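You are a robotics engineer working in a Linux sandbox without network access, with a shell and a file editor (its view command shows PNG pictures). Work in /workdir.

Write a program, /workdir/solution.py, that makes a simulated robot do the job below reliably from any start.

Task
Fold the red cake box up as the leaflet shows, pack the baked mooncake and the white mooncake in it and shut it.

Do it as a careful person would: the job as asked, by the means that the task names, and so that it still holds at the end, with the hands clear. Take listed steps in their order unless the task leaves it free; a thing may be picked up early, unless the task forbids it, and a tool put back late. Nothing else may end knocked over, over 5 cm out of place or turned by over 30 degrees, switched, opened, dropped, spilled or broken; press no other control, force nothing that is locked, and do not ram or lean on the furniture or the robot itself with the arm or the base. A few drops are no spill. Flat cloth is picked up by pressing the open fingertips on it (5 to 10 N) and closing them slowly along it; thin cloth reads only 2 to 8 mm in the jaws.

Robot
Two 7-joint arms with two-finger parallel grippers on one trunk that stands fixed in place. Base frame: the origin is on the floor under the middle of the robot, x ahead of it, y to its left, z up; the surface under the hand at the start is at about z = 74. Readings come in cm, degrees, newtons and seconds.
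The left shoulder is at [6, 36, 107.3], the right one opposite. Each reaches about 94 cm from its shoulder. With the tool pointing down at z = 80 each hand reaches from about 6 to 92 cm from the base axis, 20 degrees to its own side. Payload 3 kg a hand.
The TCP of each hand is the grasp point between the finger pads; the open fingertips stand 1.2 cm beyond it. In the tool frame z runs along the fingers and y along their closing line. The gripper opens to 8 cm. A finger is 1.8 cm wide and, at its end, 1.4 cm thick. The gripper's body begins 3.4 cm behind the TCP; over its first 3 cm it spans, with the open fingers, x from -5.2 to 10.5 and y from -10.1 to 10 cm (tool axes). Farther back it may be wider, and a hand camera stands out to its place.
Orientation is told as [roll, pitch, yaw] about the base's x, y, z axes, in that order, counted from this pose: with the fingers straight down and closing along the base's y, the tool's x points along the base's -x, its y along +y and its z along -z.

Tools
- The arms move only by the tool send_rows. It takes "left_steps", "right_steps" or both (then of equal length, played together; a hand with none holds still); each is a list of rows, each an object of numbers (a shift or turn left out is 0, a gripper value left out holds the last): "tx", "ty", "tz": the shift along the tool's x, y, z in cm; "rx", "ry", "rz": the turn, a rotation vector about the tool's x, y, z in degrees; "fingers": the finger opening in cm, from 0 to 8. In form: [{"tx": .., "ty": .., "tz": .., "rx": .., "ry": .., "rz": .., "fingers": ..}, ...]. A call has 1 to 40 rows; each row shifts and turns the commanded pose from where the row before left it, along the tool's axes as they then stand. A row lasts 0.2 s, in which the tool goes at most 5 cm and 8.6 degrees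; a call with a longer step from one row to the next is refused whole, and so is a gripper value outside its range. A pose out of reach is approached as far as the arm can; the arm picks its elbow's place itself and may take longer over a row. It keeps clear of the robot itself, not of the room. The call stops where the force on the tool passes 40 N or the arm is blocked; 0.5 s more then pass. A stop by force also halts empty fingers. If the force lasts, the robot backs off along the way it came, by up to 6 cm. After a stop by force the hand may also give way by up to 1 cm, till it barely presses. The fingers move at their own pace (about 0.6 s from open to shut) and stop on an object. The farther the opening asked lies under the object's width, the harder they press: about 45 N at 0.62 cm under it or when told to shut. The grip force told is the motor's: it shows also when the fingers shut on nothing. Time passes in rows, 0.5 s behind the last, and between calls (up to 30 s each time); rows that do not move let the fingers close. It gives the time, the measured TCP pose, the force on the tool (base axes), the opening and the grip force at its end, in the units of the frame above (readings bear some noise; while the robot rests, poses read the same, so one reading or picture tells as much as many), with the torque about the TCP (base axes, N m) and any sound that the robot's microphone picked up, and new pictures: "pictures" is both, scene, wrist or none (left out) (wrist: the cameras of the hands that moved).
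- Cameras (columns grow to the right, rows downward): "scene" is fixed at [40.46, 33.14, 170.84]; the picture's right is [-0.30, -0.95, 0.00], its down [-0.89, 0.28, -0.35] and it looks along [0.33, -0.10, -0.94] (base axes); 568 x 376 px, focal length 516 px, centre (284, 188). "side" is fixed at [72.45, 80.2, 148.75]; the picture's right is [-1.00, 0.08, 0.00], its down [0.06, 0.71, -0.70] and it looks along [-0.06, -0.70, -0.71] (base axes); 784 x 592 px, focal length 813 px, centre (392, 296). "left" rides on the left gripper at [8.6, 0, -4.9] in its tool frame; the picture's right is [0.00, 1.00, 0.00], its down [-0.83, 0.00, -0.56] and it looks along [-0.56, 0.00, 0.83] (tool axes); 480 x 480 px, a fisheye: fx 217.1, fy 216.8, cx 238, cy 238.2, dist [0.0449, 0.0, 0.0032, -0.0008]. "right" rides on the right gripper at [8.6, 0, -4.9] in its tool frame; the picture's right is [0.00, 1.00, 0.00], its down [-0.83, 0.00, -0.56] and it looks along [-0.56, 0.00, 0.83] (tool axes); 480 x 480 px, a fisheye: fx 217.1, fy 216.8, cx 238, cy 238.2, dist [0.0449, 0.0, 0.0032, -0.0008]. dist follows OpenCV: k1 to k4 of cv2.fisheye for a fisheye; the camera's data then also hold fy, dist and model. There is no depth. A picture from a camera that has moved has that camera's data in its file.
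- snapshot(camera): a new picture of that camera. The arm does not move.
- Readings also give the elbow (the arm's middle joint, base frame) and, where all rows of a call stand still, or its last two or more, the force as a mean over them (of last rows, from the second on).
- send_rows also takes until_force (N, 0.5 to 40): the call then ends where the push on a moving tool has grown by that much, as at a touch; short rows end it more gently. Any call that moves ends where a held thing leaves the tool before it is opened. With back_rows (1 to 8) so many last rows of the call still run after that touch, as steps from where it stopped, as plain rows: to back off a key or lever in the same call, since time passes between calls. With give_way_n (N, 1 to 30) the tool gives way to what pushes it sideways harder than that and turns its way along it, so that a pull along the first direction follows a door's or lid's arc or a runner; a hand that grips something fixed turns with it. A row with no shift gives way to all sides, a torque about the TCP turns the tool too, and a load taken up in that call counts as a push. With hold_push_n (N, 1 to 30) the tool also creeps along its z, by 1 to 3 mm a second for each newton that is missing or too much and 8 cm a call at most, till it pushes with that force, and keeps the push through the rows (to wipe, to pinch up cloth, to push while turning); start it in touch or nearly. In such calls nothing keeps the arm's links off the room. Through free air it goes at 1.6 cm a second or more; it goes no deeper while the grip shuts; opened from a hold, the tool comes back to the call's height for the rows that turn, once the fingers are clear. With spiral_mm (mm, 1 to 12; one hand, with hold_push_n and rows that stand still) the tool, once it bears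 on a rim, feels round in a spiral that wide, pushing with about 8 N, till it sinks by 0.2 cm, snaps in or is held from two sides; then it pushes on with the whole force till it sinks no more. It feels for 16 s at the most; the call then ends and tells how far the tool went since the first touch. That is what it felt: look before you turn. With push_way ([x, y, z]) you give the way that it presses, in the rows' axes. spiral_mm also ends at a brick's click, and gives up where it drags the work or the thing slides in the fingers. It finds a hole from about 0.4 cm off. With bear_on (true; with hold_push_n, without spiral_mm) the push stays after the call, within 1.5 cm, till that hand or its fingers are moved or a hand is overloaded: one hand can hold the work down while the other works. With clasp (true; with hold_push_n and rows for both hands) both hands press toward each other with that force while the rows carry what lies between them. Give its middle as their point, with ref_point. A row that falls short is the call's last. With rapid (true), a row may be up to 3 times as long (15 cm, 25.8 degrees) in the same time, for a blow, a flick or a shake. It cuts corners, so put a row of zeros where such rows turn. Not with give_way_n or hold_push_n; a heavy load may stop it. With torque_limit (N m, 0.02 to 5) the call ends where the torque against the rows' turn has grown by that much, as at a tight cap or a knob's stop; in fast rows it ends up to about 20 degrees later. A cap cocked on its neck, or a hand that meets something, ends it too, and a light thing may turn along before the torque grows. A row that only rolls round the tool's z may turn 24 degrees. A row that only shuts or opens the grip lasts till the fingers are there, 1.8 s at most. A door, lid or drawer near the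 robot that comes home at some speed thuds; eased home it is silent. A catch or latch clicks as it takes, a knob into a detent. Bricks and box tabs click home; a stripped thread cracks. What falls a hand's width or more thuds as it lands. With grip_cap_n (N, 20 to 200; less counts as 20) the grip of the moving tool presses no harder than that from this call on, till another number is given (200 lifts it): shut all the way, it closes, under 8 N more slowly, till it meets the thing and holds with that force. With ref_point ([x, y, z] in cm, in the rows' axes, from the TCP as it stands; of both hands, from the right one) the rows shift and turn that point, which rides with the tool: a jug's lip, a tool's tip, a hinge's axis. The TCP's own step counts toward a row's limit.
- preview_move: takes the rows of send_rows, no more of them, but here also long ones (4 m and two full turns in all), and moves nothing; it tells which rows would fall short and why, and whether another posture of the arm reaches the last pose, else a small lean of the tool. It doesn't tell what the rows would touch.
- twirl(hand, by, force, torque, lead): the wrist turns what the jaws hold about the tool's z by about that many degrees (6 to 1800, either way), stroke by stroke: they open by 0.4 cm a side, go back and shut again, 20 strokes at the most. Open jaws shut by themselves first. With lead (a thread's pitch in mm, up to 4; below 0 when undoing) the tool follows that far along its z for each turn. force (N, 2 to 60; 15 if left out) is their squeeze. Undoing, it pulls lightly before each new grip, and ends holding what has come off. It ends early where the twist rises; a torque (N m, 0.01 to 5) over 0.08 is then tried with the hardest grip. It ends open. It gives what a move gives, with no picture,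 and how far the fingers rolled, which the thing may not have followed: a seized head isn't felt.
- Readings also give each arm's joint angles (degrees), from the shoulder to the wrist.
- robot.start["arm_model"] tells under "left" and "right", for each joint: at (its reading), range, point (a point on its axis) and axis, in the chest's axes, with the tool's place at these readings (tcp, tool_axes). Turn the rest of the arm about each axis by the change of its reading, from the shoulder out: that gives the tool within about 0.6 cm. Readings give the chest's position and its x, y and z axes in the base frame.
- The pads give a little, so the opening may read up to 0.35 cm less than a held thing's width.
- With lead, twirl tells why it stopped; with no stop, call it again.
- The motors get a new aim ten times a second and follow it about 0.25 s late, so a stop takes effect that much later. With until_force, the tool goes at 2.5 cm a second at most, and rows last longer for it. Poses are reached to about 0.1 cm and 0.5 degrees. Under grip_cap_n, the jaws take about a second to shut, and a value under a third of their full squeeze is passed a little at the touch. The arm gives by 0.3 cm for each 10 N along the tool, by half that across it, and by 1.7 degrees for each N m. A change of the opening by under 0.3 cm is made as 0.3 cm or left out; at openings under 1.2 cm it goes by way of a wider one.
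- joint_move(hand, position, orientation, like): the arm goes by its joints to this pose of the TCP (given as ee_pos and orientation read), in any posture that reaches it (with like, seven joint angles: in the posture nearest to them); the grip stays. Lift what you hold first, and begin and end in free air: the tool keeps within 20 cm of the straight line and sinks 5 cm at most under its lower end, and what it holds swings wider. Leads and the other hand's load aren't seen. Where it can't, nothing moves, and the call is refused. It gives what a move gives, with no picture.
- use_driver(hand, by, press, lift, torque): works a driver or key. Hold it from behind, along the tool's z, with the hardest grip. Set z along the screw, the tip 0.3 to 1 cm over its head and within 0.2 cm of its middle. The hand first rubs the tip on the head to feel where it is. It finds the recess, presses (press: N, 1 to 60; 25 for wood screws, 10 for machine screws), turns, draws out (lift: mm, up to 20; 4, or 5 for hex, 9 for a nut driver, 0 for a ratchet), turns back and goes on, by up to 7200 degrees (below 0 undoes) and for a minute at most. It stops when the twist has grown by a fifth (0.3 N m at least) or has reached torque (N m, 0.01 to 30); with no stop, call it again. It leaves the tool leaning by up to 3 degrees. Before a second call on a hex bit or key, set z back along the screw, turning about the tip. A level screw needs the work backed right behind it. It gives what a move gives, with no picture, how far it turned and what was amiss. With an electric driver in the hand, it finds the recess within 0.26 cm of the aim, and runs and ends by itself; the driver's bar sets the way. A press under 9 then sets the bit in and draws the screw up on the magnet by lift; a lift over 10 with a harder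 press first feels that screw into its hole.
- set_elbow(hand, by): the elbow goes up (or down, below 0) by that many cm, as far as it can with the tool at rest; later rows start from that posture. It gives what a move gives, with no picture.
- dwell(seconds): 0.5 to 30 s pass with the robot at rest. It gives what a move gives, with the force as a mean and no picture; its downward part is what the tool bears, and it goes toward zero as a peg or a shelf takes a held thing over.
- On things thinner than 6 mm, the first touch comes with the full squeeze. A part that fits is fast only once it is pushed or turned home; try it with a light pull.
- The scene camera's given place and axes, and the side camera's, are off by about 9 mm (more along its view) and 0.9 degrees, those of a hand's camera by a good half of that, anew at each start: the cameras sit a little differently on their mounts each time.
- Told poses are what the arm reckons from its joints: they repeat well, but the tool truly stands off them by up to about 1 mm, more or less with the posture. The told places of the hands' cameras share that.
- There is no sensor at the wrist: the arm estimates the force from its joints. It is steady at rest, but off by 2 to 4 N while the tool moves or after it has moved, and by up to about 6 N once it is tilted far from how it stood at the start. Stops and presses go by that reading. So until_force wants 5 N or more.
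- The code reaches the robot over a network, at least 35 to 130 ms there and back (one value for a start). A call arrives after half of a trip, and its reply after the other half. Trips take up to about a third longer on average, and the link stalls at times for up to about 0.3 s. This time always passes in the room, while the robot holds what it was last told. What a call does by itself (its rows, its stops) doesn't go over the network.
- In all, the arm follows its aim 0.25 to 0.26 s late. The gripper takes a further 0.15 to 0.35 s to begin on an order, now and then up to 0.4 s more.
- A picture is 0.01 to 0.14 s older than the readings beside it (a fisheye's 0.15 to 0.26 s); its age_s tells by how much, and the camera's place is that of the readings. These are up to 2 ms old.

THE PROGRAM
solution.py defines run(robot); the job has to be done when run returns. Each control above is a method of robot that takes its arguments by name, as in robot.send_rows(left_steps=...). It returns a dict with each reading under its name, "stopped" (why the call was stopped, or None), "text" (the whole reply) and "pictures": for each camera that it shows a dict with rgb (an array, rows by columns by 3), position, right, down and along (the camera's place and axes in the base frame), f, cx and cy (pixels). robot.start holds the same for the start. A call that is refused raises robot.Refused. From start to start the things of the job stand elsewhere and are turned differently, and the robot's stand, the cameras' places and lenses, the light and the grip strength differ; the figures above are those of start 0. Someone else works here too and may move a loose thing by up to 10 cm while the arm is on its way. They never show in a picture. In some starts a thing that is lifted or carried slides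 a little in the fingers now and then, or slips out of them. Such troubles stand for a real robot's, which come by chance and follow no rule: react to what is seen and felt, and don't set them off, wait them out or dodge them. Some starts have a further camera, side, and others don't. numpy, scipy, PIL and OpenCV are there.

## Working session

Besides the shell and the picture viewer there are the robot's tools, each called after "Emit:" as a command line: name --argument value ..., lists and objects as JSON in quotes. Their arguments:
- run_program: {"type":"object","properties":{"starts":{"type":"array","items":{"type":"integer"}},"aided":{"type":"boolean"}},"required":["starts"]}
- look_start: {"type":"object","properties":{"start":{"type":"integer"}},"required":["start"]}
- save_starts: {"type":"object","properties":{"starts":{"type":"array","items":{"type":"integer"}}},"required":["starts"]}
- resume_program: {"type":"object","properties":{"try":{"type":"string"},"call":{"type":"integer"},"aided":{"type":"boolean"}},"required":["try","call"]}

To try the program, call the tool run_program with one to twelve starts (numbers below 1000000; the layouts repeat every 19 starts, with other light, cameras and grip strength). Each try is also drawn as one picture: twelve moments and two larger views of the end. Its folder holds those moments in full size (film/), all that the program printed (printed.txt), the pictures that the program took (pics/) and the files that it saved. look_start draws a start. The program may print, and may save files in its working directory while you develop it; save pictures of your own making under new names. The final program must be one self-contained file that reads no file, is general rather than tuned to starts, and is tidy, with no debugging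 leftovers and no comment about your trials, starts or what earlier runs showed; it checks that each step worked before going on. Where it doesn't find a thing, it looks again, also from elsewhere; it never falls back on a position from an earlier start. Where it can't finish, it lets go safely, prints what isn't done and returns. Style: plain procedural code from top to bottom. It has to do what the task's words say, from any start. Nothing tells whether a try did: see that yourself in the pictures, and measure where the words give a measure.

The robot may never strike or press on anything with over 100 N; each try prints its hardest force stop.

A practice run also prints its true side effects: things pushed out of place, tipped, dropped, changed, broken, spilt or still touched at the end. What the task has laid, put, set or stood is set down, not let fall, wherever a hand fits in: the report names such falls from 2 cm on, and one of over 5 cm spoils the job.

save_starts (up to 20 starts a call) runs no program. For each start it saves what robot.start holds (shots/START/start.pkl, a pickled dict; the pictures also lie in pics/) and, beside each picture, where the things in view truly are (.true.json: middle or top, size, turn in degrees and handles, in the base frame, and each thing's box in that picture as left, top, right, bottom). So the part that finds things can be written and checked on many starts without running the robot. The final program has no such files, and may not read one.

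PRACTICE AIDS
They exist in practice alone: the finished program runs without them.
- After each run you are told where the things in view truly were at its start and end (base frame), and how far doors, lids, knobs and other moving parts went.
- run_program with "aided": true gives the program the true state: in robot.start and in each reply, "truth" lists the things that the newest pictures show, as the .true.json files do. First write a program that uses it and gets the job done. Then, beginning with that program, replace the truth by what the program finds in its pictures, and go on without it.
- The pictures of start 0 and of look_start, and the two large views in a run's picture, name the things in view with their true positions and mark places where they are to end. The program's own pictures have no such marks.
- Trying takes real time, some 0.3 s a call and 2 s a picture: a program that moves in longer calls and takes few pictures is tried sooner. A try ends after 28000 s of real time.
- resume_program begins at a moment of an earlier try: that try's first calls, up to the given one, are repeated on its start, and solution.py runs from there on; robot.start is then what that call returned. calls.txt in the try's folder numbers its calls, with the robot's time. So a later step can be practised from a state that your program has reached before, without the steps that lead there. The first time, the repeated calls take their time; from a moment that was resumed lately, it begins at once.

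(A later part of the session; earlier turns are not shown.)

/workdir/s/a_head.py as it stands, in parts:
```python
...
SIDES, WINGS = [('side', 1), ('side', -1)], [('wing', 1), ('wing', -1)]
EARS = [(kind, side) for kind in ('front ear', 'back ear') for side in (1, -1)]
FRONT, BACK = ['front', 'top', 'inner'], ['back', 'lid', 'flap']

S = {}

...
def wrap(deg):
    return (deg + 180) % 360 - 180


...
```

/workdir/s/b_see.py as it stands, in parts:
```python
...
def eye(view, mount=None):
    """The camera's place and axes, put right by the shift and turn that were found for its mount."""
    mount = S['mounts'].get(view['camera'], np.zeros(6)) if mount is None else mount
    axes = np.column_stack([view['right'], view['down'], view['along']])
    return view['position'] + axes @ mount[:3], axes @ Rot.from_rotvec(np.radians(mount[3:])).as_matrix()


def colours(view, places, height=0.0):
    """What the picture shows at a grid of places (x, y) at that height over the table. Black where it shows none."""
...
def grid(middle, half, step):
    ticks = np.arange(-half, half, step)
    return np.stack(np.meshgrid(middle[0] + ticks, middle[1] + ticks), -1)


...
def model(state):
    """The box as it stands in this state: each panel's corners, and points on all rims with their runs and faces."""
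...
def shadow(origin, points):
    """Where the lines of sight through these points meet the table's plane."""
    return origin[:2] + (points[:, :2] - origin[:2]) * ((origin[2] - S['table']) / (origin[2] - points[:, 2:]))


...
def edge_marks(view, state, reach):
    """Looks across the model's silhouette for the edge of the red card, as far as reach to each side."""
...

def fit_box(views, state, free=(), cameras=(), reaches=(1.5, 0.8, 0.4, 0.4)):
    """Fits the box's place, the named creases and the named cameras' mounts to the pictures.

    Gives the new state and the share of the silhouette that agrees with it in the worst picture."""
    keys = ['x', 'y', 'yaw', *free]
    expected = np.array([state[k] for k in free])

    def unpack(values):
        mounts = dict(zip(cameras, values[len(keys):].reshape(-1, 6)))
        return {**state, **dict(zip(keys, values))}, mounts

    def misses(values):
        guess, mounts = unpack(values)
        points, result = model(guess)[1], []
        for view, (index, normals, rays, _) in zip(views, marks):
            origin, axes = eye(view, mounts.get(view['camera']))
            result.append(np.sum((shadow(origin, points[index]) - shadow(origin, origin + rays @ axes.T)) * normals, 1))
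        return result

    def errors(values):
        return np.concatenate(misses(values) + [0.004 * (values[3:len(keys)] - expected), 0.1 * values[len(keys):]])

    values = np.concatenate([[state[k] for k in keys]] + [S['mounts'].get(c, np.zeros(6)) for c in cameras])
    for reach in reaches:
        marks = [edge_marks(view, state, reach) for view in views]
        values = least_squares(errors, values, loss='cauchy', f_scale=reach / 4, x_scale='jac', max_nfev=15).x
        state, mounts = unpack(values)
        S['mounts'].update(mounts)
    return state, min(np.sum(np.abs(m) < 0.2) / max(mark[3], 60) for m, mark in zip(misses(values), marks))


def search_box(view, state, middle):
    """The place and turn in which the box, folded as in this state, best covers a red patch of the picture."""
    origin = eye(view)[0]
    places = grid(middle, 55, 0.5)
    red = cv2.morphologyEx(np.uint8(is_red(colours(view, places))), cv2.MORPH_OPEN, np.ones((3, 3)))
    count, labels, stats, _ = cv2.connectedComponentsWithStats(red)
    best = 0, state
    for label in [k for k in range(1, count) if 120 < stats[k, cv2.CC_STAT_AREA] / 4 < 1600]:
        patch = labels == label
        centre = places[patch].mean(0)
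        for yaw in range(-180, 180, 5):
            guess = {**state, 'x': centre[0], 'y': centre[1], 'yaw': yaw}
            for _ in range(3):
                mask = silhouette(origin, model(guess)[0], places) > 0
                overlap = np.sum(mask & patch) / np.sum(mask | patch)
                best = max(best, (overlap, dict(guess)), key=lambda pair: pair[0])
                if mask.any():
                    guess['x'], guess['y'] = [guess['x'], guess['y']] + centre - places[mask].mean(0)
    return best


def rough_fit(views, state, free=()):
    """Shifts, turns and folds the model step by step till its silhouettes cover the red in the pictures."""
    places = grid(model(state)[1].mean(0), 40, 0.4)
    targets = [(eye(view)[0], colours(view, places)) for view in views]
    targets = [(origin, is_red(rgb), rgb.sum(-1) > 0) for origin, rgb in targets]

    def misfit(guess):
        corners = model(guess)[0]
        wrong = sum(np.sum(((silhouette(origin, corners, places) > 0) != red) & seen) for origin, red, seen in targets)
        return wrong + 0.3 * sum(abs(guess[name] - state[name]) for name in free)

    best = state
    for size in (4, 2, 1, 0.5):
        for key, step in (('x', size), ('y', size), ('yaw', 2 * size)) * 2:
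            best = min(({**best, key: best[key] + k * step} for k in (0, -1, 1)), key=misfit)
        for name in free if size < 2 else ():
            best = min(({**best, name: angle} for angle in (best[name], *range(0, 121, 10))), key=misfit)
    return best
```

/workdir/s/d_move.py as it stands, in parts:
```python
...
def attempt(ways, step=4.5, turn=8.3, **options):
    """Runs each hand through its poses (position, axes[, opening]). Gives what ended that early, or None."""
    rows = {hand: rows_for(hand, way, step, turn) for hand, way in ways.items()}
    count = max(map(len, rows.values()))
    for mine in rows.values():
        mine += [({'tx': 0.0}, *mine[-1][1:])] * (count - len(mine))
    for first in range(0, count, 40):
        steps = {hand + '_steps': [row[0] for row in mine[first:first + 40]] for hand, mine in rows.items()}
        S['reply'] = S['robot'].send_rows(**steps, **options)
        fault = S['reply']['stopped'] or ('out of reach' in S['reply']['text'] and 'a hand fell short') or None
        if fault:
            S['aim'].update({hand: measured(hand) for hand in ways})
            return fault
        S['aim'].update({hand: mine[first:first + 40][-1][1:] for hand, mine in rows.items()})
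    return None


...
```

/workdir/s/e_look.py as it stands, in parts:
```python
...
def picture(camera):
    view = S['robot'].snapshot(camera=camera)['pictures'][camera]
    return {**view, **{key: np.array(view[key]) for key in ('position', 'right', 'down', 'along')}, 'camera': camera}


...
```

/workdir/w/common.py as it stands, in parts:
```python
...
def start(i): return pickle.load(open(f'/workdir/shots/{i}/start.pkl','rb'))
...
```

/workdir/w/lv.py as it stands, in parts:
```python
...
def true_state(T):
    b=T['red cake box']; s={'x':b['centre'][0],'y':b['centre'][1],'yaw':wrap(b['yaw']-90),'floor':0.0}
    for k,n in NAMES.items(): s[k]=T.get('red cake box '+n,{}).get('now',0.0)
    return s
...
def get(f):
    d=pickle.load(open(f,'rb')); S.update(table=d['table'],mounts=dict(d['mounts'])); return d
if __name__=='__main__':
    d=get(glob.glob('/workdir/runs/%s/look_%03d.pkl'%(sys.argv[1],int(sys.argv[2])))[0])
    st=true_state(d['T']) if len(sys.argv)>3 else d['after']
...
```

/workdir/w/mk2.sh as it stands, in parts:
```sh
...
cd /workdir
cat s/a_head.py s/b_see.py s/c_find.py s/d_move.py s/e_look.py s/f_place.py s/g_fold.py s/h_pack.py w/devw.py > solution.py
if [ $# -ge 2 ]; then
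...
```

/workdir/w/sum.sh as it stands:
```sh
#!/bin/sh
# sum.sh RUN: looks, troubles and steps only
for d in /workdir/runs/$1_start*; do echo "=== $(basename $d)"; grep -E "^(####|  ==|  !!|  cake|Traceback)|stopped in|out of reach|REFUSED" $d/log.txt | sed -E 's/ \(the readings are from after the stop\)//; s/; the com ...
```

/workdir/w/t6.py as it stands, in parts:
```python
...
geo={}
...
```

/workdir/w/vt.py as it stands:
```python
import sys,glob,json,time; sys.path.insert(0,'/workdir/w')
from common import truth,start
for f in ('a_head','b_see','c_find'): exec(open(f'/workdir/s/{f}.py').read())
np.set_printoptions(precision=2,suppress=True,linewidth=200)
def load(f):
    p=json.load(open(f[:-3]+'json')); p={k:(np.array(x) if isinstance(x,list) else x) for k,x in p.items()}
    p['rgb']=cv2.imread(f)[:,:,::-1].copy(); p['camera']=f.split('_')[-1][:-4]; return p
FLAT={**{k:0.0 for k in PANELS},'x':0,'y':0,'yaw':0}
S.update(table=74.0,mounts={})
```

```bash
cd /workdir; sh w/sum.sh 044 190
```

```text
=== 044_start0
#### STEP 0 finding the blank after call 0
  == survey err 0.08 -0.03 yaw -0.2 at 63.2 10.4 52  | true  | share 0.89
  cake baked err [-0.13 -0.23  0.  ] true [89.4, 37.1, 76.1] tilt 0
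  cake white err [ 0.19 -0.2   0.  ] true [80.7, 34.6, 76.1] tilt 0
#### STEP 1 folding the sides up after call 13
  !! TROUBLE the box does not look as it should
  == err 0.29 0.04 yaw -1.0 at 54.6 22.1 45  | true  | share 0.48
  == err -0.03 -0.00 yaw -0.5 at 54.3 22.1 46 side+1=-1 side-1=-1 frontear+1=-0 frontear-1=-0 backear+1=-1 backear-1=0 | true  | share 0.93
  == err -0.06 -0.00 yaw 0.1 at 53.7 23.0 45  | true  | share 0.91
  == err -0.05 0.09 yaw -0.8 at 54.3 22.5 44 side+1=1 side-1=28 | true bw=4 ls=25 | share 0.52
82 t158 overfold:778<fold_pair<fold_sides |box 56.5 20.5 y43 t0 bw=2 rbe=-1 rs=68 the left wrist leant on something, up to 10 N / stopped in row 22 (left hand): the arm was blocked (hand on 
  !! TROUBLE stopped in row 22 (left hand): the arm was blocked (hand on something outside)
87 t167 travel:445<overlook<look  left hand out of reach, row 2 (row 2: joint 5, 6 at its end (1 is at the shoulder); short by 2.1 cm and 0.0 degrees)
88 t168 travel:445<overlook<look  left hand out of reach, row 1 (row 1: joint 5, 6 at its end (1 is at the shoulder); short by 3.0 cm and 0.0 degrees)
89 t169 travel:445<overlook<look  left hand out of reach, row 1 (row 1: joint 5, 6 at its end (1 is at the shoulder); short by 2.9 cm and 0.0 degrees)
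  !! TROUBLE a hand fell short
  == err -2.15 1.99 yaw 1.2 at 54.3 22.5 44 side+1=1 side-1=28 frontear+1=-0 frontear-1=-0 backear+1=-1 backear-1=0 | true bw=2 ls=25 rs=55 | share 0.52
92 t172 run:1157<run<<module>  left hand out of reach, row 1 (row 1: joint 5, 6 at its end (1 is at the shoulder); short by 4.2 cm and 0.0 degrees)
=== 044_start1
#### STEP 0 finding the blank after call 0
  == survey err -0.10 -0.02 yaw 0.0 at 54.6 -5.1 -38  | true  | share 0.83
  cake baked err [-0.18 -0.02  0.  ] true [89.3, -16.1, 76.1] tilt 0
  cake white err [-0.16 -0.11  0.  ] true [82.5, -10.1, 76.1] tilt 0
#### STEP 1 folding the sides up after call 13
  == err -0.21 -0.04 yaw 0.1 at 53.3 3.3 -5  | true  | share 0.97
  == err -0.17 -0.04 yaw 0.0 at 52.9 3.6 -2  | true  | share 0.97
  == err -0.05 -0.05 yaw 0.5 at 53.2 3.1 -3 side+1=0 side-1=32 | true bw=4 llw=17 ls=28 | share 0.61
  == err -0.56 0.05 yaw -0.6 at 52.9 3.3 -3 side+1=81 side-1=82 | true lbe=-12 lfe=-12 llw=17 ls=77 rbe=-18 rfe=-18 rs=79 | share 0.51
#### STEP 2 folding the ears in after call 83
101 t199 travel:454<grip_side<fold_ears  stopped in row 1 (left hand): the force on the tool changed by as much as was asked (hand on the other arm); the commanded pose now lies on the row's
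  !! TROUBLE stopped in row 1 (left hand): the force on the tool changed by as much as was asked (hand on the other arm); the commanded pose now lies on the row's line, as far along as the t
103 t202 retreat:507  left hand out of reach, row 4 (row 4: the arm would meet the other arm; short by 0.9 cm and 0.0 degrees)
  == err -0.13 -0.09 yaw 0.0 at 53.4 3.3 -3 side+1=74 side-1=79 frontear+1=-60263 frontear-1=-11 backear+1=78 backear-1=4 | true bw=2 lbe=-12 lfe=-12 llw=17 ls=77 rbe=76 rfe=78 rs=70 | share
125 t253 grip_side:679<fold_ears |box 53.9 3.8 y-3 t0 rs=84 stopped in row 7 (left hand): the force on the tool passed its limit at 40 N (hand on the other arm)
  !! TROUBLE stopped in row 7 (left hand): the force on the tool passed its limit at 40 N (hand on the other arm)
  == err -0.19 -0.05 yaw -0.4 at 53.8 3.9 -2 side+1=83 side-1=79 frontear+1=84 frontear-1=-12 backear+1=81 backear-1=3 | true bw=2 lbe=-12 lfe=-12 llw=17 ls=77 rbe=76 rfe=82 rs=80 | share 0.
  == err -0.13 0.02 yaw -0.6 at 53.9 3.9 -3 side+1=83 side-1=73 frontear+1=83 frontear-1=79 backear+1=81 backear-1=81 | true bw=2 lbe=77 lfe=78 llw=17 ls=69 rbe=76 rfe=82 rs=80 | share 0.63
#### STEP 3 rolling the front wall over after call 156
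  == err -0.20 -0.04 yaw -0.1 at 52.3 5.8 90  | true bw=2 lbe=77 lfe=78 llw=17 ls=78 rbe=76 rfe=82 rs=80 | share 0.51
  == err -0.16 -0.15 yaw -0.2 at 51.7 4.8 90 front=86 top=42 inner=98 | true bw=2 fw=90 iw=98 lbe=77 lfe=90 llw=17 ls=89 rbe=75 rfe=90 rs=89 wt=81 | share 0.5
=== 044_start13
#### STEP 0 finding the blank after call 0
  == survey err -0.06 -0.10 yaw -0.1 at 49.3 -31.3 4  | true  | share 0.94
  cake baked err [-0.33 -0.18  0.  ] true [90.2, -31.5, 76.1] tilt 0
  cake white err [ 0.04 -0.29  0.  ] true [81.4, -29.5, 76.1] tilt 0
#### STEP 1 folding the sides up after call 13
  == err -0.05 -0.01 yaw -0.4 at 51.5 -22.9 4  | true  | share 0.95
  == err -0.03 -0.00 yaw -0.1 at 52.5 -21.6 1  | true  | share 0.85
46 t86 crease_right:755<fold_pair<fold_sides |box 52.8 -25.7 y-1 t58 bw=21 llw=10 ls=57 rs=7 left hand out of reach, row 5 (row 5: the arm would meet the other arm; short by 0.5 cm and 0.0 d
  == err -0.00 -0.02 yaw -0.5 at 52.6 -22.4 0 side+1=0 side-1=29 | true bw=5 ls=26 | share 0.58
62 t123 overfold:779<fold_pair<fold_sides |box 52.7 -22.8 y0 t0 rfe=-2 rs=136 stopped in row 6 (right hand): the force on the tool passed its limit at 40 N
  !! TROUBLE the box does not look as it should
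  == err -0.27 0.17 yaw 0.0 at 52.6 -23.5 0 side+1=90 side-1=90 | true bw=2 lbe=-28 lfe=-27 ls=83 rs=74 | share 0.38
  == err -0.10 -0.01 yaw 0.1 at 52.8 -23.7 0 side+1=77 side-1=88 frontear+1=3 frontear-1=-28 backear+1=6 backear-1=2 | true bw=2 lbe=-28 lfe=-27 ls=83 rs=74 | share 0.52
  !! TROUBLE the box does not look as it should
  == err -0.34 0.09 yaw 0.0 at 52.6 -21.4 0  | true bw=3 lbe=-28 lfe=-27 ls=82 rs=74 | share 0.46
  == err -0.23 -0.11 yaw -0.6 at 52.7 -21.6 -1 side+1=76 side-1=88 frontear+1=3 frontear-1=-26 backear+1=3 backear-1=3 | true bw=3 lbe=-28 lfe=-27 ls=82 rs=74 | share 0.53
  !! TROUBLE the box does not look as it should
  == err -0.20 0.06 yaw 0.0 at 52.7 -21.4 0 side+1=76 side-1=88 | true bw=3 lbe=-28 lfe=-27 ls=82 rs=74 | share 0.48
=== 044_start6
#### STEP 0 finding the blank after call 0
  == survey err 0.13 0.06 yaw 0.8 at 49.8 -12.5 -167  | true  | share 0.91
  cake baked err [ 0.73 -0.18  0.  ] true [88.5, -14.0, 76.1] tilt 0
  cake white err [0.17 0.19 0.  ] true [88.9, -5.0, 76.1] tilt 0
#### STEP 1 folding the sides up after call 13
  == err 0.06 -0.03 yaw 0.5 at 52.3 2.5 -177  | true  | share 0.96
  == err 0.12 0.03 yaw 0.6 at 53.0 3.7 -179  | true  | share 0.95
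  == err 0.08 -0.00 yaw 0.7 at 53.1 3.1 -179 side-1=-0 side+1=27 | true bw=3 rlw=3 rs=26 | share 0.66
  == err 0.26 -0.05 yaw 1.0 at 53.4 3.1 -179 side+1=84 side-1=83 | true lbe=-15 lfe=-15 ls=78 rbe=-18 rfe=-18 rlw=3 rs=79 | share 0.56
#### STEP 2 folding the ears in after call 90
108 t218 travel:454<grip_side<fold_ears  stopped in row 1 (left hand): the force on the tool changed by as much as was asked; the commanded pose now lies on the row's line, as far along as t
  !! TROUBLE stopped in row 1 (left hand): the force on the tool changed by as much as was asked; the commanded pose now lies on the row's line, as far along as the tool got
  == err 0.22 -0.03 yaw 0.4 at 53.3 2.9 -179 side+1=86 side-1=72 frontear+1=-18 frontear-1=79 backear+1=1 backear-1=82 | true lbe=78 lfe=78 ls=69 rbe=-18 rfe=-18 rlw=2 rs=79 | share 0.83
124 t252 sweep_ear:824<fold_ears rfe=86 rs=90 right hand out of reach, row 13 (row 13: the arm would meet the other arm; short by 0.6 cm and 0.0 degrees)
  !! TROUBLE a hand fell short
  == err 0.21 0.09 yaw 0.8 at 56.1 3.7 -179 side+1=83 side-1=83 frontear+1=42 frontear-1=80 backear+1=-306 backear-1=81 | true bw=2 lbe=78 lfe=78 ls=79 rbe=-18 rfe=42 rlw=2 rs=78 | share 0.5
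  == err 0.14 0.00 yaw 0.5 at 52.9 2.9 -179  | true lbe=78 lfe=78 ls=79 rbe=-18 rfe=42 rlw=2 rs=78 | share 0.7
152 t306 sweep_ear:824<fold_ears |box 52.9 2.9 y-180 t0 rfe=76 rs=81 right hand out of reach, row 11 (row 11: the arm would meet the other arm; short by 0.6 cm and 0.0 degrees)
  !! TROUBLE a hand fell short
```

```bash
cd /workdir; python - <<'P'
import re
s=open('s/b_see.py').read()
a=s.index('def fit_box'); b=s.index('def search_box')
s=s[:a]+'''def fit_box(views, state, free=(), cameras=(), reaches=(1.5, 0.8, 0.4, 0.4)):
    """Fits the box's place, its creases and the named cameras' mounts to the pictures. The free creases may be far off.

    Gives the new state and the share of the silhouette that agrees with it in the worst picture."""
    keys = ['x', 'y', 'yaw', *CREASES]
    expected = np.array([state[name] for name in CREASES])
    trust = np.array([1 if cameras else 0.002 if name in free else 0.012 for name in CREASES])

    def unpack(values):
        return dict(zip(keys, values)), dict(zip(cameras, values[len(keys):].reshape(-1, 6)))

    def misses(values):
        guess, mounts = unpack(values)
        points, result = model(guess)[1], []
        for view, (index, normals, rays, _) in zip(views, marks):
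            origin, axes = eye(view, mounts.get(view['camera']))
            result.append(np.sum((shadow(origin, points[index]) - shadow(origin, origin + rays @ axes.T)) * normals, 1))
        return result

    def errors(values):
        softened = reach / 4 * np.arctan(np.concatenate(misses(values)) / (reach / 4))
        return np.concatenate([softened, trust * (values[3:len(keys)] - expected), 0.1 * values[len(keys):]])

    values = np.concatenate([[state[k] for k in keys]] + [S['mounts'].get(c, np.zeros(6)) for c in cameras])
    for reach in reaches:
        marks = [edge_marks(view, state, reach) for view in views]
        values = least_squares(errors, values, x_scale='jac', max_nfev=12).x
        state, mounts = unpack(values)
        S['mounts'].update(mounts)
    return state, min(np.sum(np.abs(m) < 0.2) / max(mark[3], 60) for m, mark in zip(misses(values), marks))


'''+s[b:]
s=s.replace("(best[name], *range(0, 121, 10))","(best[name], *range(-30, 121, 10))")
open('s/b_see.py','w').write(s)
s=open('s/a_head.py').read()
s=s.replace("FRONT, BACK = ['front', 'top', 'inner'], ['back', 'lid', 'flap']\n","FRONT, BACK = ['front', 'top', 'inner'], ['back', 'lid', 'flap']\nCREASES = SIDES + EARS + FRONT + BACK + WINGS\n")
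open('s/a_head.py','w').write(s)
P
cat > w/ft.py <<'P'
import sys,glob,time
exec(open('/workdir/w/lv.py').read().split("if __name__")[0])
from multiprocessing import Pool
def sh(n): return n[0]+n[1] if isinstance(n,str) else ''.join(w[0] for w in n[0].split())+'%+d'%n[1]
def one(f):
    d=get(f); t=time.time(); tr=true_state(d['T'])
    if not d['views']: return ''
    b=dict(d['before'])
    for k in CREASES:
        if abs(b[k])>200: b[k]=tr[k]
    st,share=fit_box(d['views'],rough_fit(d['views'],b,d['creases']),d['creases'])
    _,ts=fit_box(d['views'],tr)
    return '%s sh %.2f (true %.2f) e %.2f %.2f %.1f t%.0f '%(f[14:].replace('start','').replace('look_','').replace('.pkl',''),share,ts,st['x']-tr['x'],st['y']-tr['y'],wrap(st['yaw']-tr['yaw']),time.time()-t)+' '.join('%s%s %.0f/%.0f'%('*' if k in d['creases'] else '',sh(k),st[k],tr[k]) for k in CREASES if abs(st[k]-tr[k])>5)
if __name__=='__main__':
    fs=sorted(sum([glob.glob('/workdir/runs/%s*/look_*.pkl'%a) for a in sys.argv[1:]],[]))
    with Pool(8) as p:
        for o in p.map(one,fs): print(o)
P
nproc; OMP_NUM_THREADS=1 python w/ft.py 044
```

```text
2
044_0/038 sh 0.48 (true 0.48) e -0.10 -0.09 -0.4 t11 
044_0/043 sh 0.92 (true 0.96) e -0.04 -0.01 -0.5 t12 
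044_0/055 sh 0.90 (true 0.92) e -0.06 0.02 0.1 t10 
044_0/072 sh 0.74 (true 0.75) e -0.02 0.01 -0.5 t12 
044_0/089 sh 0.75 (true 0.83) e -2.13 1.91 1.5 t13 *s+1 2/55
044_1/025 sh 0.98 (true 0.97) e -0.15 -0.00 0.2 t9 
044_1/037 sh 0.95 (true 0.96) e -0.14 -0.03 0.0 t10 
044_1/054 sh 0.96 (true 0.96) e -0.08 -0.05 0.5 t11 
044_1/083 sh 0.69 (true 0.66) e -0.25 0.04 -0.5 t13 *s-1 82/77 fe+1 3/-18 fe-1 3/-12 be+1 2/-18
044_1/108 sh 0.71 (true 0.73) e -0.12 -0.05 0.2 t14 *be-1 4/-12
044_1/137 sh 0.93 (true 0.94) e -0.12 -0.06 -0.4 t13 *be-1 4/-12
044_1/156 sh 0.88 (true 0.88) e -0.06 -0.02 -0.4 t12 
044_1/168 sh 0.79 (true 0.80) e -0.16 0.00 0.0 t12 fe+1 88/82 fe-1 85/78 be-1 83/77 to -9/-0
044_1/205 sh 0.75 (true 0.90) e -0.09 -0.09 -0.3 t12 be+1 82/75 *to -1/81 *in -0/98 ba 11/2 li -13/-1 w-1 8/17
044_13/024 sh 0.96 (true 0.96) e -0.05 0.00 -0.4 t11 
044_13/035 sh 0.91 (true 0.92) e -0.04 -0.01 -0.1 t10 
044_13/052 sh 0.94 (true 0.95) e -0.08 -0.03 -0.5 t11 
044_13/093 sh 0.56 (true 0.58) e 0.05 -0.19 -0.2 t12 fe-1 4/-27 be+1 3/-2 be-1 2/-28 to -7/-0
044_13/098 sh 0.71 (true 0.71) e -0.00 -0.01 0.1 t13 
044_13/122 sh 0.67 (true 0.69) e -0.06 -0.11 -0.7 t12 s-1 89/82 be+1 3/-2 be-1 3/-28
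044_13/137 sh 0.70 (true 0.71) e -0.07 -0.08 -0.7 t13 *s-1 88/82 *be+1 4/-2
044_13/152 sh 0.65 (true 0.69) e -0.03 -0.17 -0.8 t12 fe+1 4/-2 be+1 4/-2 be-1 3/-28
044_6/024 sh 0.96 (true 0.96) e 0.09 -0.02 0.5 t11 
044_6/035 sh 0.95 (true 0.93) e 0.13 0.03 0.5 t10 
044_6/051 sh 0.95 (true 0.96) e 0.13 -0.01 0.6 t9 
044_6/090 sh 0.73 (true 0.71) e 0.17 -0.05 0.9 t9 *s+1 85/79 fe+1 3/-18 fe-1 1/-15 be+1 5/-18 be-1 2/-15
044_6/115 sh 0.85 (true 0.82) e 0.18 -0.04 0.3 t9 *s+1 86/79
044_6/131 sh 0.74 (true 0.74) e 0.15 0.07 0.6 t9 
044_6/143 sh 0.85 (true 0.83) e 0.03 -0.00 0.5 t8 s+1 85/78
```

```bash
cd /workdir; python w/lv.py 044_start0 38 t; cp w/v.png w/v1.png; python w/lv.py 044_start13 93 t; python -c "
import cv2,numpy as np
a=cv2.imread('w/v1.png');b=cv2.imread('w/v.png');cv2.imwrite('w/v.png',np.vstack([a[60:640],b[60:640]]))"
```

```text
(no output)
```

View /workdir/w/v.png

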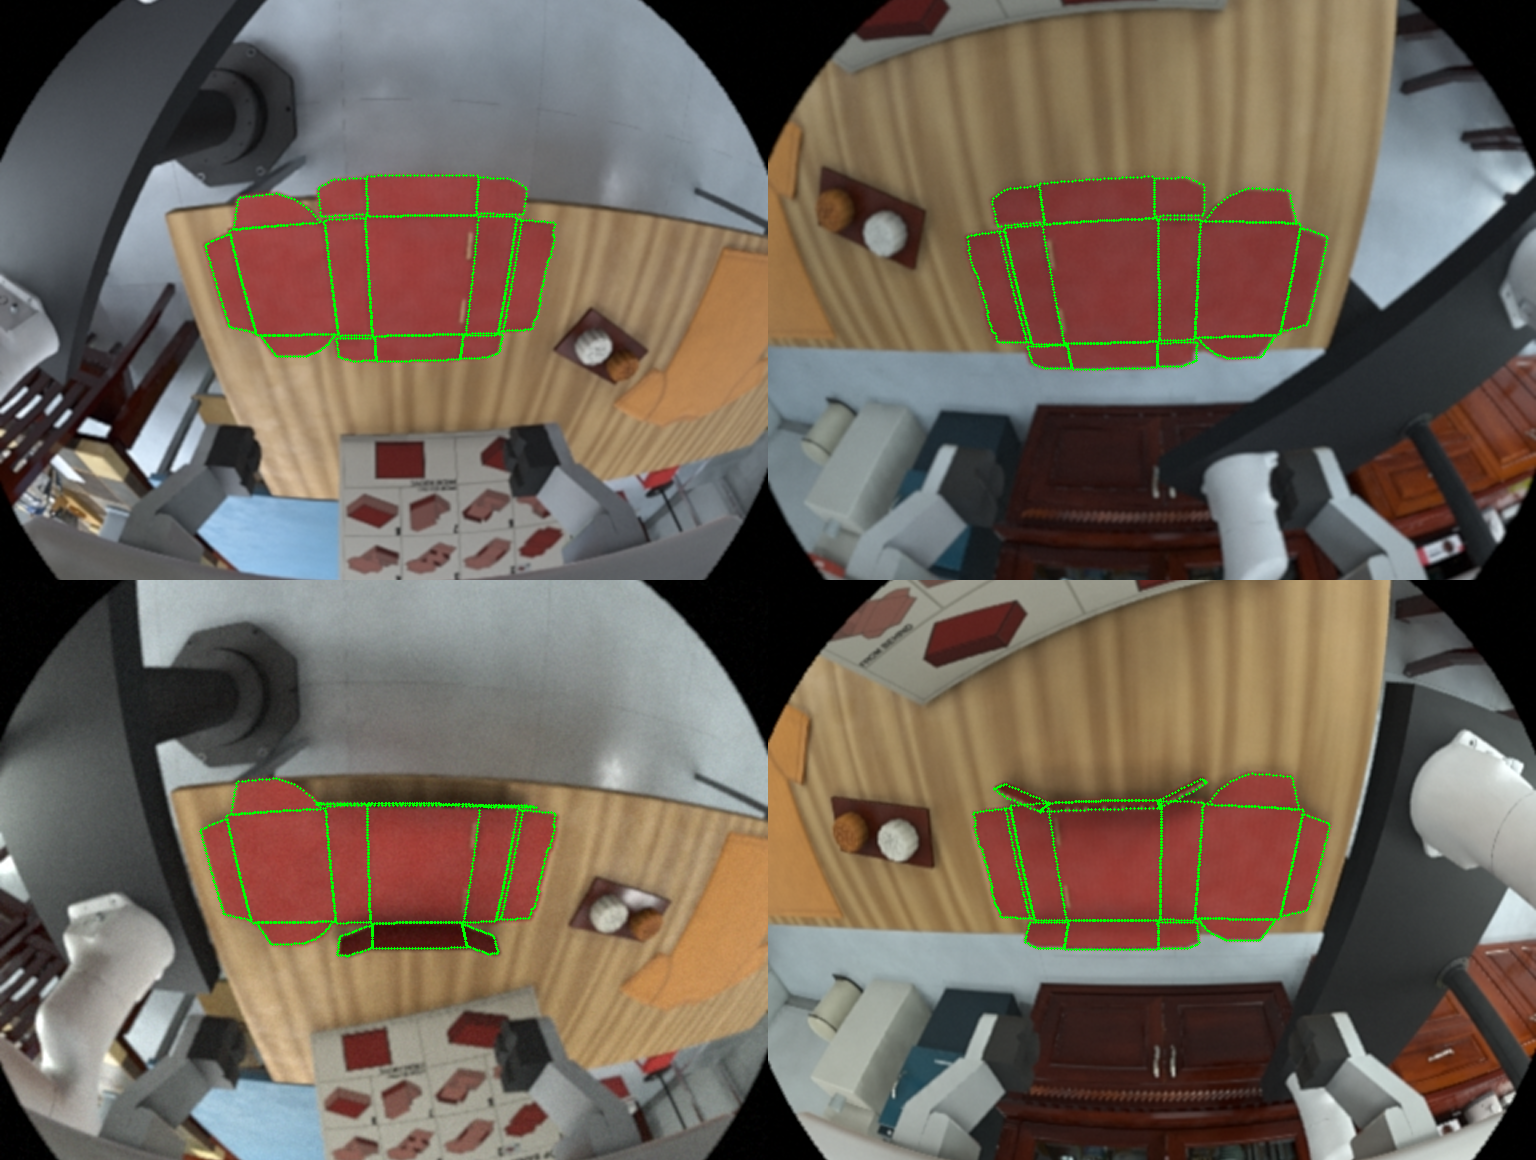

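```bash
cd /workdir; cat > w/ft2.py <<'P'
import sys,glob,time
exec(open('/workdir/w/lv.py').read().split("if __name__")[0])
ims=[]
for run,n in (('044_start0',38),('044_start13',93)):
    d=get('/workdir/runs/%s/look_%03d.pkl'%(run,n)); st,sh=fit_box(d['views'],true_state(d['T'])); row=[]
    for v in d['views']:
        idx,nr,rays,tot=edge_marks(v,st,0.4); o,A=eye(v); pts=model(st)[1]
        m=np.sum((shadow(o,pts[idx])-shadow(o,o+rays@A.T))*nr,1)
        print(run,v['camera'],tot,len(idx),np.percentile(m,[10,30,50,70,90]),v['age_s'],v['position'])
        pl=grid(pts.mean(0),25,0.07); im=np.uint8(colours(v,pl))[:,:,::-1].copy()
        for q,e in zip(shadow(o,o+rays@A.T),m): cv2.circle(im,tuple(np.int32((q-pl[0,0])/0.07)),2,(0,255,0) if abs(e)<0.2 else (255,255,0),-1)
        row.append(im)
    ims.append(np.hstack(row))
cv2.imwrite('/workdir/w/v.png',np.vstack(ims))
P
python w/ft2.py
```

```text
044_start0 left 349 349 [-0.08 -0.01  0.02  0.05  0.09] 0.207 [ 36.77  33.41 113.  ]
044_start0 right 348 330 [-0.42 -0.04  0.04  0.17  0.49] 0.242 [ 65.46   4.26 112.8 ]
044_start13 left 478 468 [-0.21 -0.05  0.08  0.19  0.34] 0.183 [ 47.46  -2.99 112.9 ]
044_start13 right 395 376 [-0.13 -0.05  0.    0.05  0.12] 0.193 [ 46.98 -44.35 112.93]
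```

View /workdir/w/v.png

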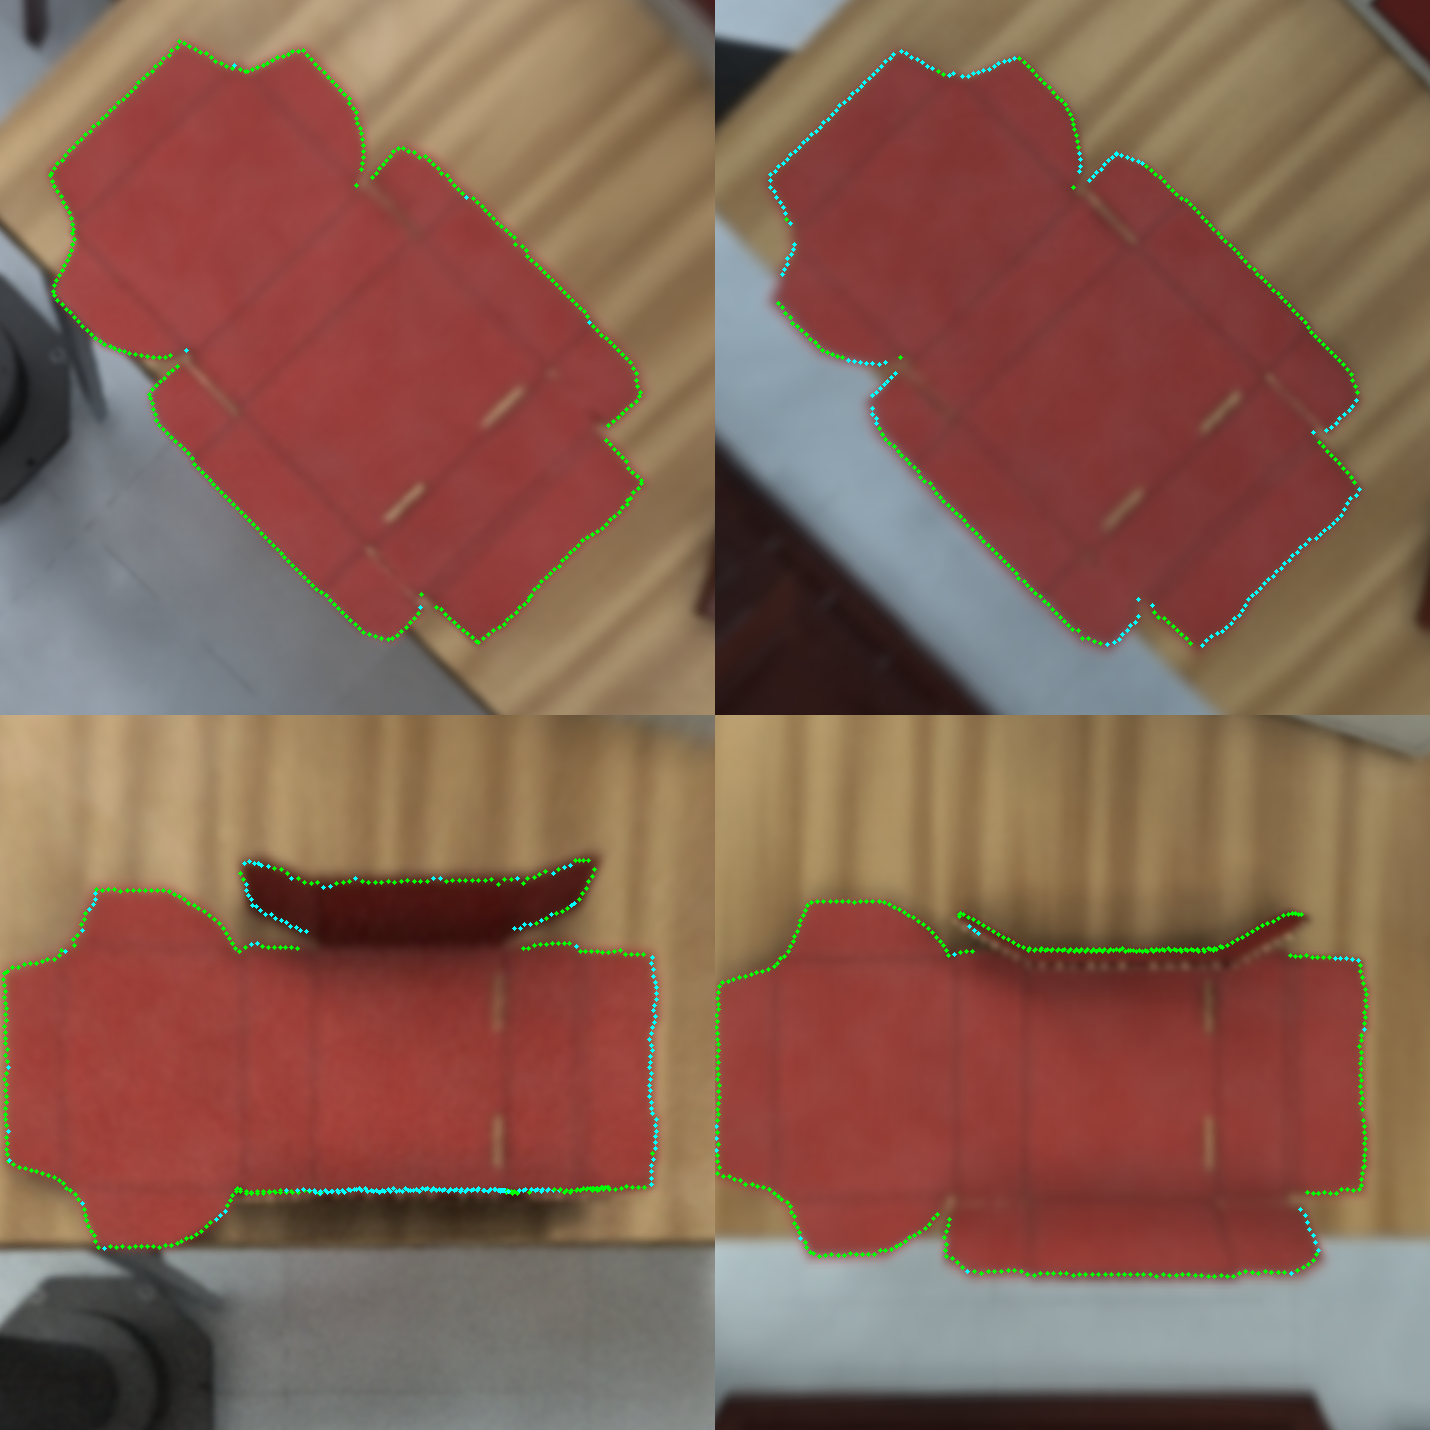

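```bash
cd /workdir; python - <<'P'
import pickle,json,glob,numpy as np
np.set_printoptions(precision=2,suppress=True,linewidth=200)
g=pickle.load(open('w/geo.pkl','rb')); print(type(g)); print(g[0] if not isinstance(g,dict) else list(g.items())[0])
print(glob.glob('shots/0/*'),glob.glob('shots/0/pics/*'))
d=json.load(open(glob.glob('shots/0/pics/*scene*true.json')[0]))
for t in (d['things'] if isinstance(d,dict) else d):
    if 'red cake box ' not in t['name']: print({k:v for k,v in t.items() if k!='box'})
s=pickle.load(open('shots/0/start.pkl','rb')); print([k for k in s]); m=s['arm_model']['right']; print({k:np.array(v).shape for k,v in m.items()}); print(m['range'])
P
cat w/t6.py | head -40
```

```text
<class 'dict'>
(0, {'n': array([-0.7 ,  0.71, -0.  ]), 'O': array([23.56,  6.18, 74.  ]), 'T': {'red cake box': {'name': 'red cake box', 'centre': [63.1, 10.4, 74.1], 'size': [17.3, 13.3, 0.3], 'yaw': 142.0, 'tilt': 0, 'foot_top_z': [74.0, 74.3], 'box': [261, 199, 376, 302]}, 'baked mooncake': {'name': 'baked mooncake', 'centre': [89.4, 37.1, 76.1], 'size': [5.4, 5.4, 2.6], 'yaw': 36.0, 'tilt': 0, 'foot_top_z': [74.8, 77.4], 'box': [373, 322, 396, 342]}, 'red cake box inside': {'name': 'red cake box inside', 'top': [63.0, 10.3, 74.3], 'size': [14.6, 9.6], 'yaw': 142.0}, 'white mooncake': {'name': 'white mooncake', 'centre': [80.7, 34.6, 76.1], 'size': [5.4, 5.4, 2.6], 'yaw': 36.0, 'tilt': 0, 'foot_top_z': [74.8, 77.4], 'box': [379, 303, 404, 326]}, 'red cake box lid': {'name': 'red cake box lid', 'centre': [52.3, -3.5, 74.1], 'moves': 'turns', 'axis': [-0.79, 0.61, 0.0], 'pivot': [56.1, 1.4, 74.1], 'now': -0.0, 'shut_open': [90.0, 0.0], 'box': [176, 128, 315, 257]}, 'red cake box lid flap': {'name': 'red cake box lid flap', 'centre': [47.3, -9.9, 74.1], 'handles': [[46.6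, -10.9, 74.1]], 'moves': 'turns', 'axis': [-0.79, 0.61, 0.0], 'pivot': [48.5, -8.3, 74.1], 'now': 0.0, 'shut_open': [90.0, 0.0], 'box': [159, 117, 243, 216]}, 'red cake box right lid wing': {'name': 'red cake box right lid wing', 'centre': [44.2, 2.4, 74.1], 'handles': [[42.4, 2.4, 74.1]], 'moves': 'turns', 'axis': [0.61, 0.79, 0.0], 'pivot': [45.8, 1.5, 74.1], 'now': 0.0, 'shut_open': [90.0, 0.0], 'box': [250, 111, 317, 182]}, 'red cake box back wall': {'name': 'red cake box back wall', 'centre': [57.6, 3.2, 74.1], 'moves': 'turns', 'axis': [-0.79, 0.61, 0.0], 'pivot': [59.0, 5.1, 74.1], 'now': -0.0, 'shut_open': [90.0, 0.0], 'box': [239, 180, 336, 273]}, 'red cake box left lid wing': {'name': 'red cake box left lid wing', 'centre': [60.0, -9.9, 74.1], 'handles': [[60.4, -11.6, 74.1]], 'moves': 'turns', 'axis': [-0.61, -0.79, 0.0], 'pivot': [58.8, -8.6, 74.1], 'now': 0.0, 'shut_open': [90.0, 0.0], 'box': [176, 220, 238, 260]}, 'red cake box right back ear': {'name': 'red cake box right back ear', 'centre': [48.9, 10.1, 74.1], 'handles': [[48.0, 8.2, 74.1]], 'moves': 'turns', 'axis': [-0.79, 0.61, 0.0], 'pivot': [50.5, 12.3, 74.1], 'now': 0.0, 'shut_open': [90.0, 0.0], 'box': [315, 160, 361, 204]}, 'red cake box left back ear': {'name': 'red cake box left back ear', 'centre': [66.3, -3.5, 74.1], 'handles': [[64.3, -4.5, 74.1]], 'moves': 'turns', 'axis': [-0.79, 0.61, 0.0], 'pivot': [68.0, -1.4, 74.1], 'now': 0.0, 'shut_open': [90.0, 0.0], 'box': [224, 259, 261, 287]}, 'red cake box right side': {'name': 'red cake box right side', 'centre': [54.4, 17.2, 74.1], 'moves': 'turns', 'axis': [0.61, 0.79, 0.0], 'pivot': [56.3, 15.7, 74.1], 'now': 0.0, 'shut_open': [90.0, 0.0], 'box': [337, 179, 395, 245]}, 'red cake box left side': {'name': 'red cake box left side', 'centre': [71.9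, 3.6, 74.1], 'moves': 'turns', 'axis': [-0.61, -0.79, 0.0], 'pivot': [70.0, 5.1, 74.1], 'now': 0.0, 'shut_open': [90.0, 0.0], 'box': [245, 272, 308, 312]}, 'red cake box right front ear': {'name': 'red cake box right front ear', 'centre': [60.1, 24.5, 74.1], 'handles': [[61.8, 26.0, 74.1]], 'moves': 'turns', 'axis': [0.79, -0.61, 0.0], 'pivot': [58.3, 22.2, 74.1], 'now': -0.0, 'shut_open': [90.0, 0.0], 'box': [377, 228, 403, 260]}, 'red cake box front wall': {'name': 'red cake box front wall', 'centre': [68.7, 17.6, 74.1], 'moves': 'turns', 'axis': [0.79, -0.61, 0.0], 'pivot': [67.2, 15.6, 74.1], 'now': -0.0, 'shut_open': [90.0, 0.0], 'box': [309, 246, 387, 309]}, 'red cake box wall top': {'name': 'red cake box wall top', 'centre': [70.4, 19.7, 74.1], 'moves': 'turns', 'axis': [0.79, -0.61, 0.0], 'pivot': [70.2, 19.4, 74.1], 'now': -0.0, 'shut_open': [90.0, 0.0], 'box': [324, 259, 386, 308]}}})
['shots/0/start.pkl', 'shots/0/pics'] ['shots/0/pics/000_scene.png', 'shots/0/pics/000_left.json', 'shots/0/pics/000_left.png', 'shots/0/pics/000_side.true.json', 'shots/0/pics/000_scene.json', 'shots/0/pics/000_scene.true.json', 'shots/0/pics/000_right.true.json', 'shots/0/pics/000_right.png', 'shots/0/pics/000_left.true.json', 'shots/0/pics/000_side.json', 'shots/0/pics/000_right.json', 'shots/0/pics/000_side.png']
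{'name': 'red cake box', 'centre': [63.1, 10.4, 74.1], 'size': [17.3, 13.3, 0.3], 'yaw': 142.0, 'tilt': 0, 'foot_top_z': [74.0, 74.3]}
{'name': 'baked mooncake', 'centre': [89.4, 37.1, 76.1], 'size': [5.4, 5.4, 2.6], 'yaw': 36.0, 'tilt': 0, 'foot_top_z': [74.8, 77.4]}
{'name': 'white mooncake', 'centre': [80.7, 34.6, 76.1], 'size': [5.4, 5.4, 2.6], 'yaw': 36.0, 'tilt': 0, 'foot_top_z': [74.8, 77.4]}
['stopped', 'text', 'clock', 'left_ee_pos', 'left_orientation', 'left_wrist_force', 'left_wrist_torque', 'left_grip_width', 'left_gripper_force', 'left_joint angles', 'left_elbow', 'right_ee_pos', 'right_orientation', 'right_wrist_force', 'right_wrist_torque', 'right_grip_width', 'right_gripper_force', 'right_joint angles', 'right_elbow', 'chest position', 'chest axes', 'pictures', 'arm_model']
{'at': (7,), 'range': (7, 2), 'point': (7, 3), 'axis': (7, 3), 'slides': (7,), 'tcp': (3,), 'tool_axes': (3, 3)}
[[-164.0, 164.0], [-99.0, 99.0], [-164.0, 164.0], [6.0, 174.0], [-164.0, 164.0], [-33.0, 179.0], [-209.0, 119.0]]
exec(open('/workdir/w/vt.py').read())
import pickle
cal=pickle.load(open('/workdir/w/cal.pkl','rb'))
geo={}
for i in range(19):
    T=truth(i); b=T['red cake box']
    if i in cal:
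        s,S['mounts']=cal[i]
        fs=sorted(f for f in glob.glob(f'/workdir/runs/042_start{i}/pics/*.png') if '000_' not in f)
        V=[load(f) for f in fs]; sc=V[-1]; V=V[:-1]
    else:
        S['mounts']={}; sc=load(f'/workdir/shots/{i}/pics/000_scene.png'); V=[sc,load(f'/workdir/shots/{i}/pics/000_right.png'),load(f'/workdir/shots/{i}/pics/000_left.png')]
    t=time.time(); n,d=table_edge(V,60,160); r=table_edge(V,bearing(n)+80,bearing(n)+100); t=time.time()-t
    S['out'],S['edge']=n,d
    e=np.cross(n,Z); O=n*d+(-e*r[1] if r else 0)
    if r: O=np.linalg.solve([n[:2],r[0][:2]],[d,r[1]])
    o=''
    for c in ('baked','white'):
        q,p=spot_cake(sc,c,np.array([70,5]),50); m=np.array(T[c+' mooncake']['centre']); o+=' %s %.2f %s s%.0f d%.0f'%(c[0],q,(p-m)[:2].round(1),(m[:2]-O[:2])@e[:2],d-m@n)
    c=np.array(b['centre'])
    print(i,'n%.1f near %s O'%(bearing(n),r and '%.1f'%(bearing(r[0])%360)),O[:2].round(1),'box s%.0f d%.0f y%.0f'%((c[:2]-O[:2])@e[:2],d-c@n,wrap(b['yaw']-90-bearing(e))),o,'%.1fs'%t)
    geo[i]=dict(n=n,O=np.array([*O[:2],74]),T=T)
pickle.dump(geo,open('w/geo.pkl','wb'))
```

```bash
cd /workdir; grep -h -i -o '"name": "[^"]*"' shots/*/pics/*.true.json | sort | uniq -c | sort -rn | tail -8; grep -il leaflet runs/04[234]_start*/* 2>/dev/null | head; grep -i -h leaflet shots/*/pics/*.true.json | head -2 | cut -c1-100; ls runs/044_start6; grep -n -i leaflet w/*.py | head -5 | cut -c1-200
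```

```text
     60 "name": "red cake box lid"
     60 "name": "red cake box left lid wing"
     60 "name": "red cake box front wall"
     56 "name": "red cake box right front ear"
     52 "name": "red cake box wall top"
     44 "name": "red cake box lid flap"
     24 "name": "red cake box inner wall"
      4 "name": "cake board"
runs/043_start0/solution.py
runs/043_start1/solution.py
runs/043_start1/state_0.json
runs/043_start1/state_1.json
runs/043_start13/solution.py
runs/043_start13/state_1.json
runs/043_start6/solution.py
runs/043_start6/state_0.json
runs/043_start6/state_1.json
runs/043_start6/state_2.json
{"time_s": 0.0, "things": [{"name": "red cake box", "centre": [54.7, -5.1, 74.1], "size": [17.3, 13.
{"time_s": 0.0, "things": [{"name": "red cake box", "centre": [54.7, -5.1, 74.1], "size": [17.3, 13.
calls.txt
film
film.png
log.txt
look_024.pkl
look_035.pkl
look_051.pkl
look_090.pkl
look_115.pkl
look_131.pkl
look_143.pkl
pics
printed.txt
solution.py
state_0.json
state_1.json
state_2.json
texts.txt
```

```bash
cd /workdir; python - <<'P'
import pickle,json,glob,numpy as np
g=pickle.load(open('w/geo.pkl','rb')); L={}
for i in range(19):
    T={}
    for f in glob.glob(f'shots/{i}/pics/*.true.json')+glob.glob(f'runs/04[234]_start{i}/pics/*.true.json'):
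        for t in json.load(open(f))['things']:
            if 'red cake box' not in t['name'] and 'moon' not in t['name']: T.setdefault(t['name'],t)
    for f in glob.glob(f'runs/04[234]_start{i}/state_*.json'):
        for n,t in json.load(open(f))['T'].items():
            if 'red cake box' not in n and 'moon' not in n: T.setdefault(n,t)
    n=g[i]['n']; O=g[i]['O']; e=np.cross(n,[0,0,1])
    print(i,[(k,round((np.array(t['centre'])-O)@e),round(-(np.array(t['centre'])-O)@n),t['size'],round(t['yaw']-np.degrees(np.arctan2(e[1],e[0])))) for k,t in T.items()])
    L[i]=T
pickle.dump(L,open('w/others.pkl','wb'))
P
```

```text
0 []
1 [('cake box leaflet', 45, 50, [42.0, 19.3, 26.5], 175)]
2 [('cake box leaflet', 28, 48, [42.0, 19.3, 26.5], 179)]
3 [('cake box leaflet', 37, 49, [42.0, 19.3, 26.5], -182)]
4 [('cake box leaflet', 32, 51, [42.0, 19.3, 26.5], -175)]
5 [('cake box leaflet', 40, 55, [42.0, 19.3, 26.5], 178)]
6 [('cake box leaflet', 37, 54, [42.0, 19.3, 26.5], 168)]
7 [('cake box leaflet', 33, 49, [42.0, 19.3, 26.5], -176)]
8 [('cake box leaflet', 31, 46, [42.0, 19.3, 26.5], -166)]
9 [('cake box leaflet', 35, 52, [42.0, 19.3, 26.5], -174)]
10 [('cake box leaflet', 28, 50, [42.0, 19.3, 26.5], -178)]
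11 [('cake box leaflet', 40, 49, [42.0, 19.3, 26.5], -167)]
12 [('cake box leaflet', 33, 51, [42.0, 19.3, 26.5], -182), ('cake board', 63, 21, [9.0, 18.0, 0.8], -212)]
13 [('cake box leaflet', 35, 50, [42.0, 19.3, 26.5], -162)]
14 [('cake box leaflet', 35, 47, [42.0, 19.3, 26.5], 169)]
15 [('cake box leaflet', 43, 46, [42.0, 19.3, 26.5], 179)]
16 [('cake box leaflet', 35, 47, [42.0, 19.3, 26.5], -182)]
17 [('cake box leaflet', 27, 50, [42.0, 19.3, 26.5], 174)]
18 [('cake box leaflet', 35, 45, [42.0, 19.3, 26.5], -177)]
```

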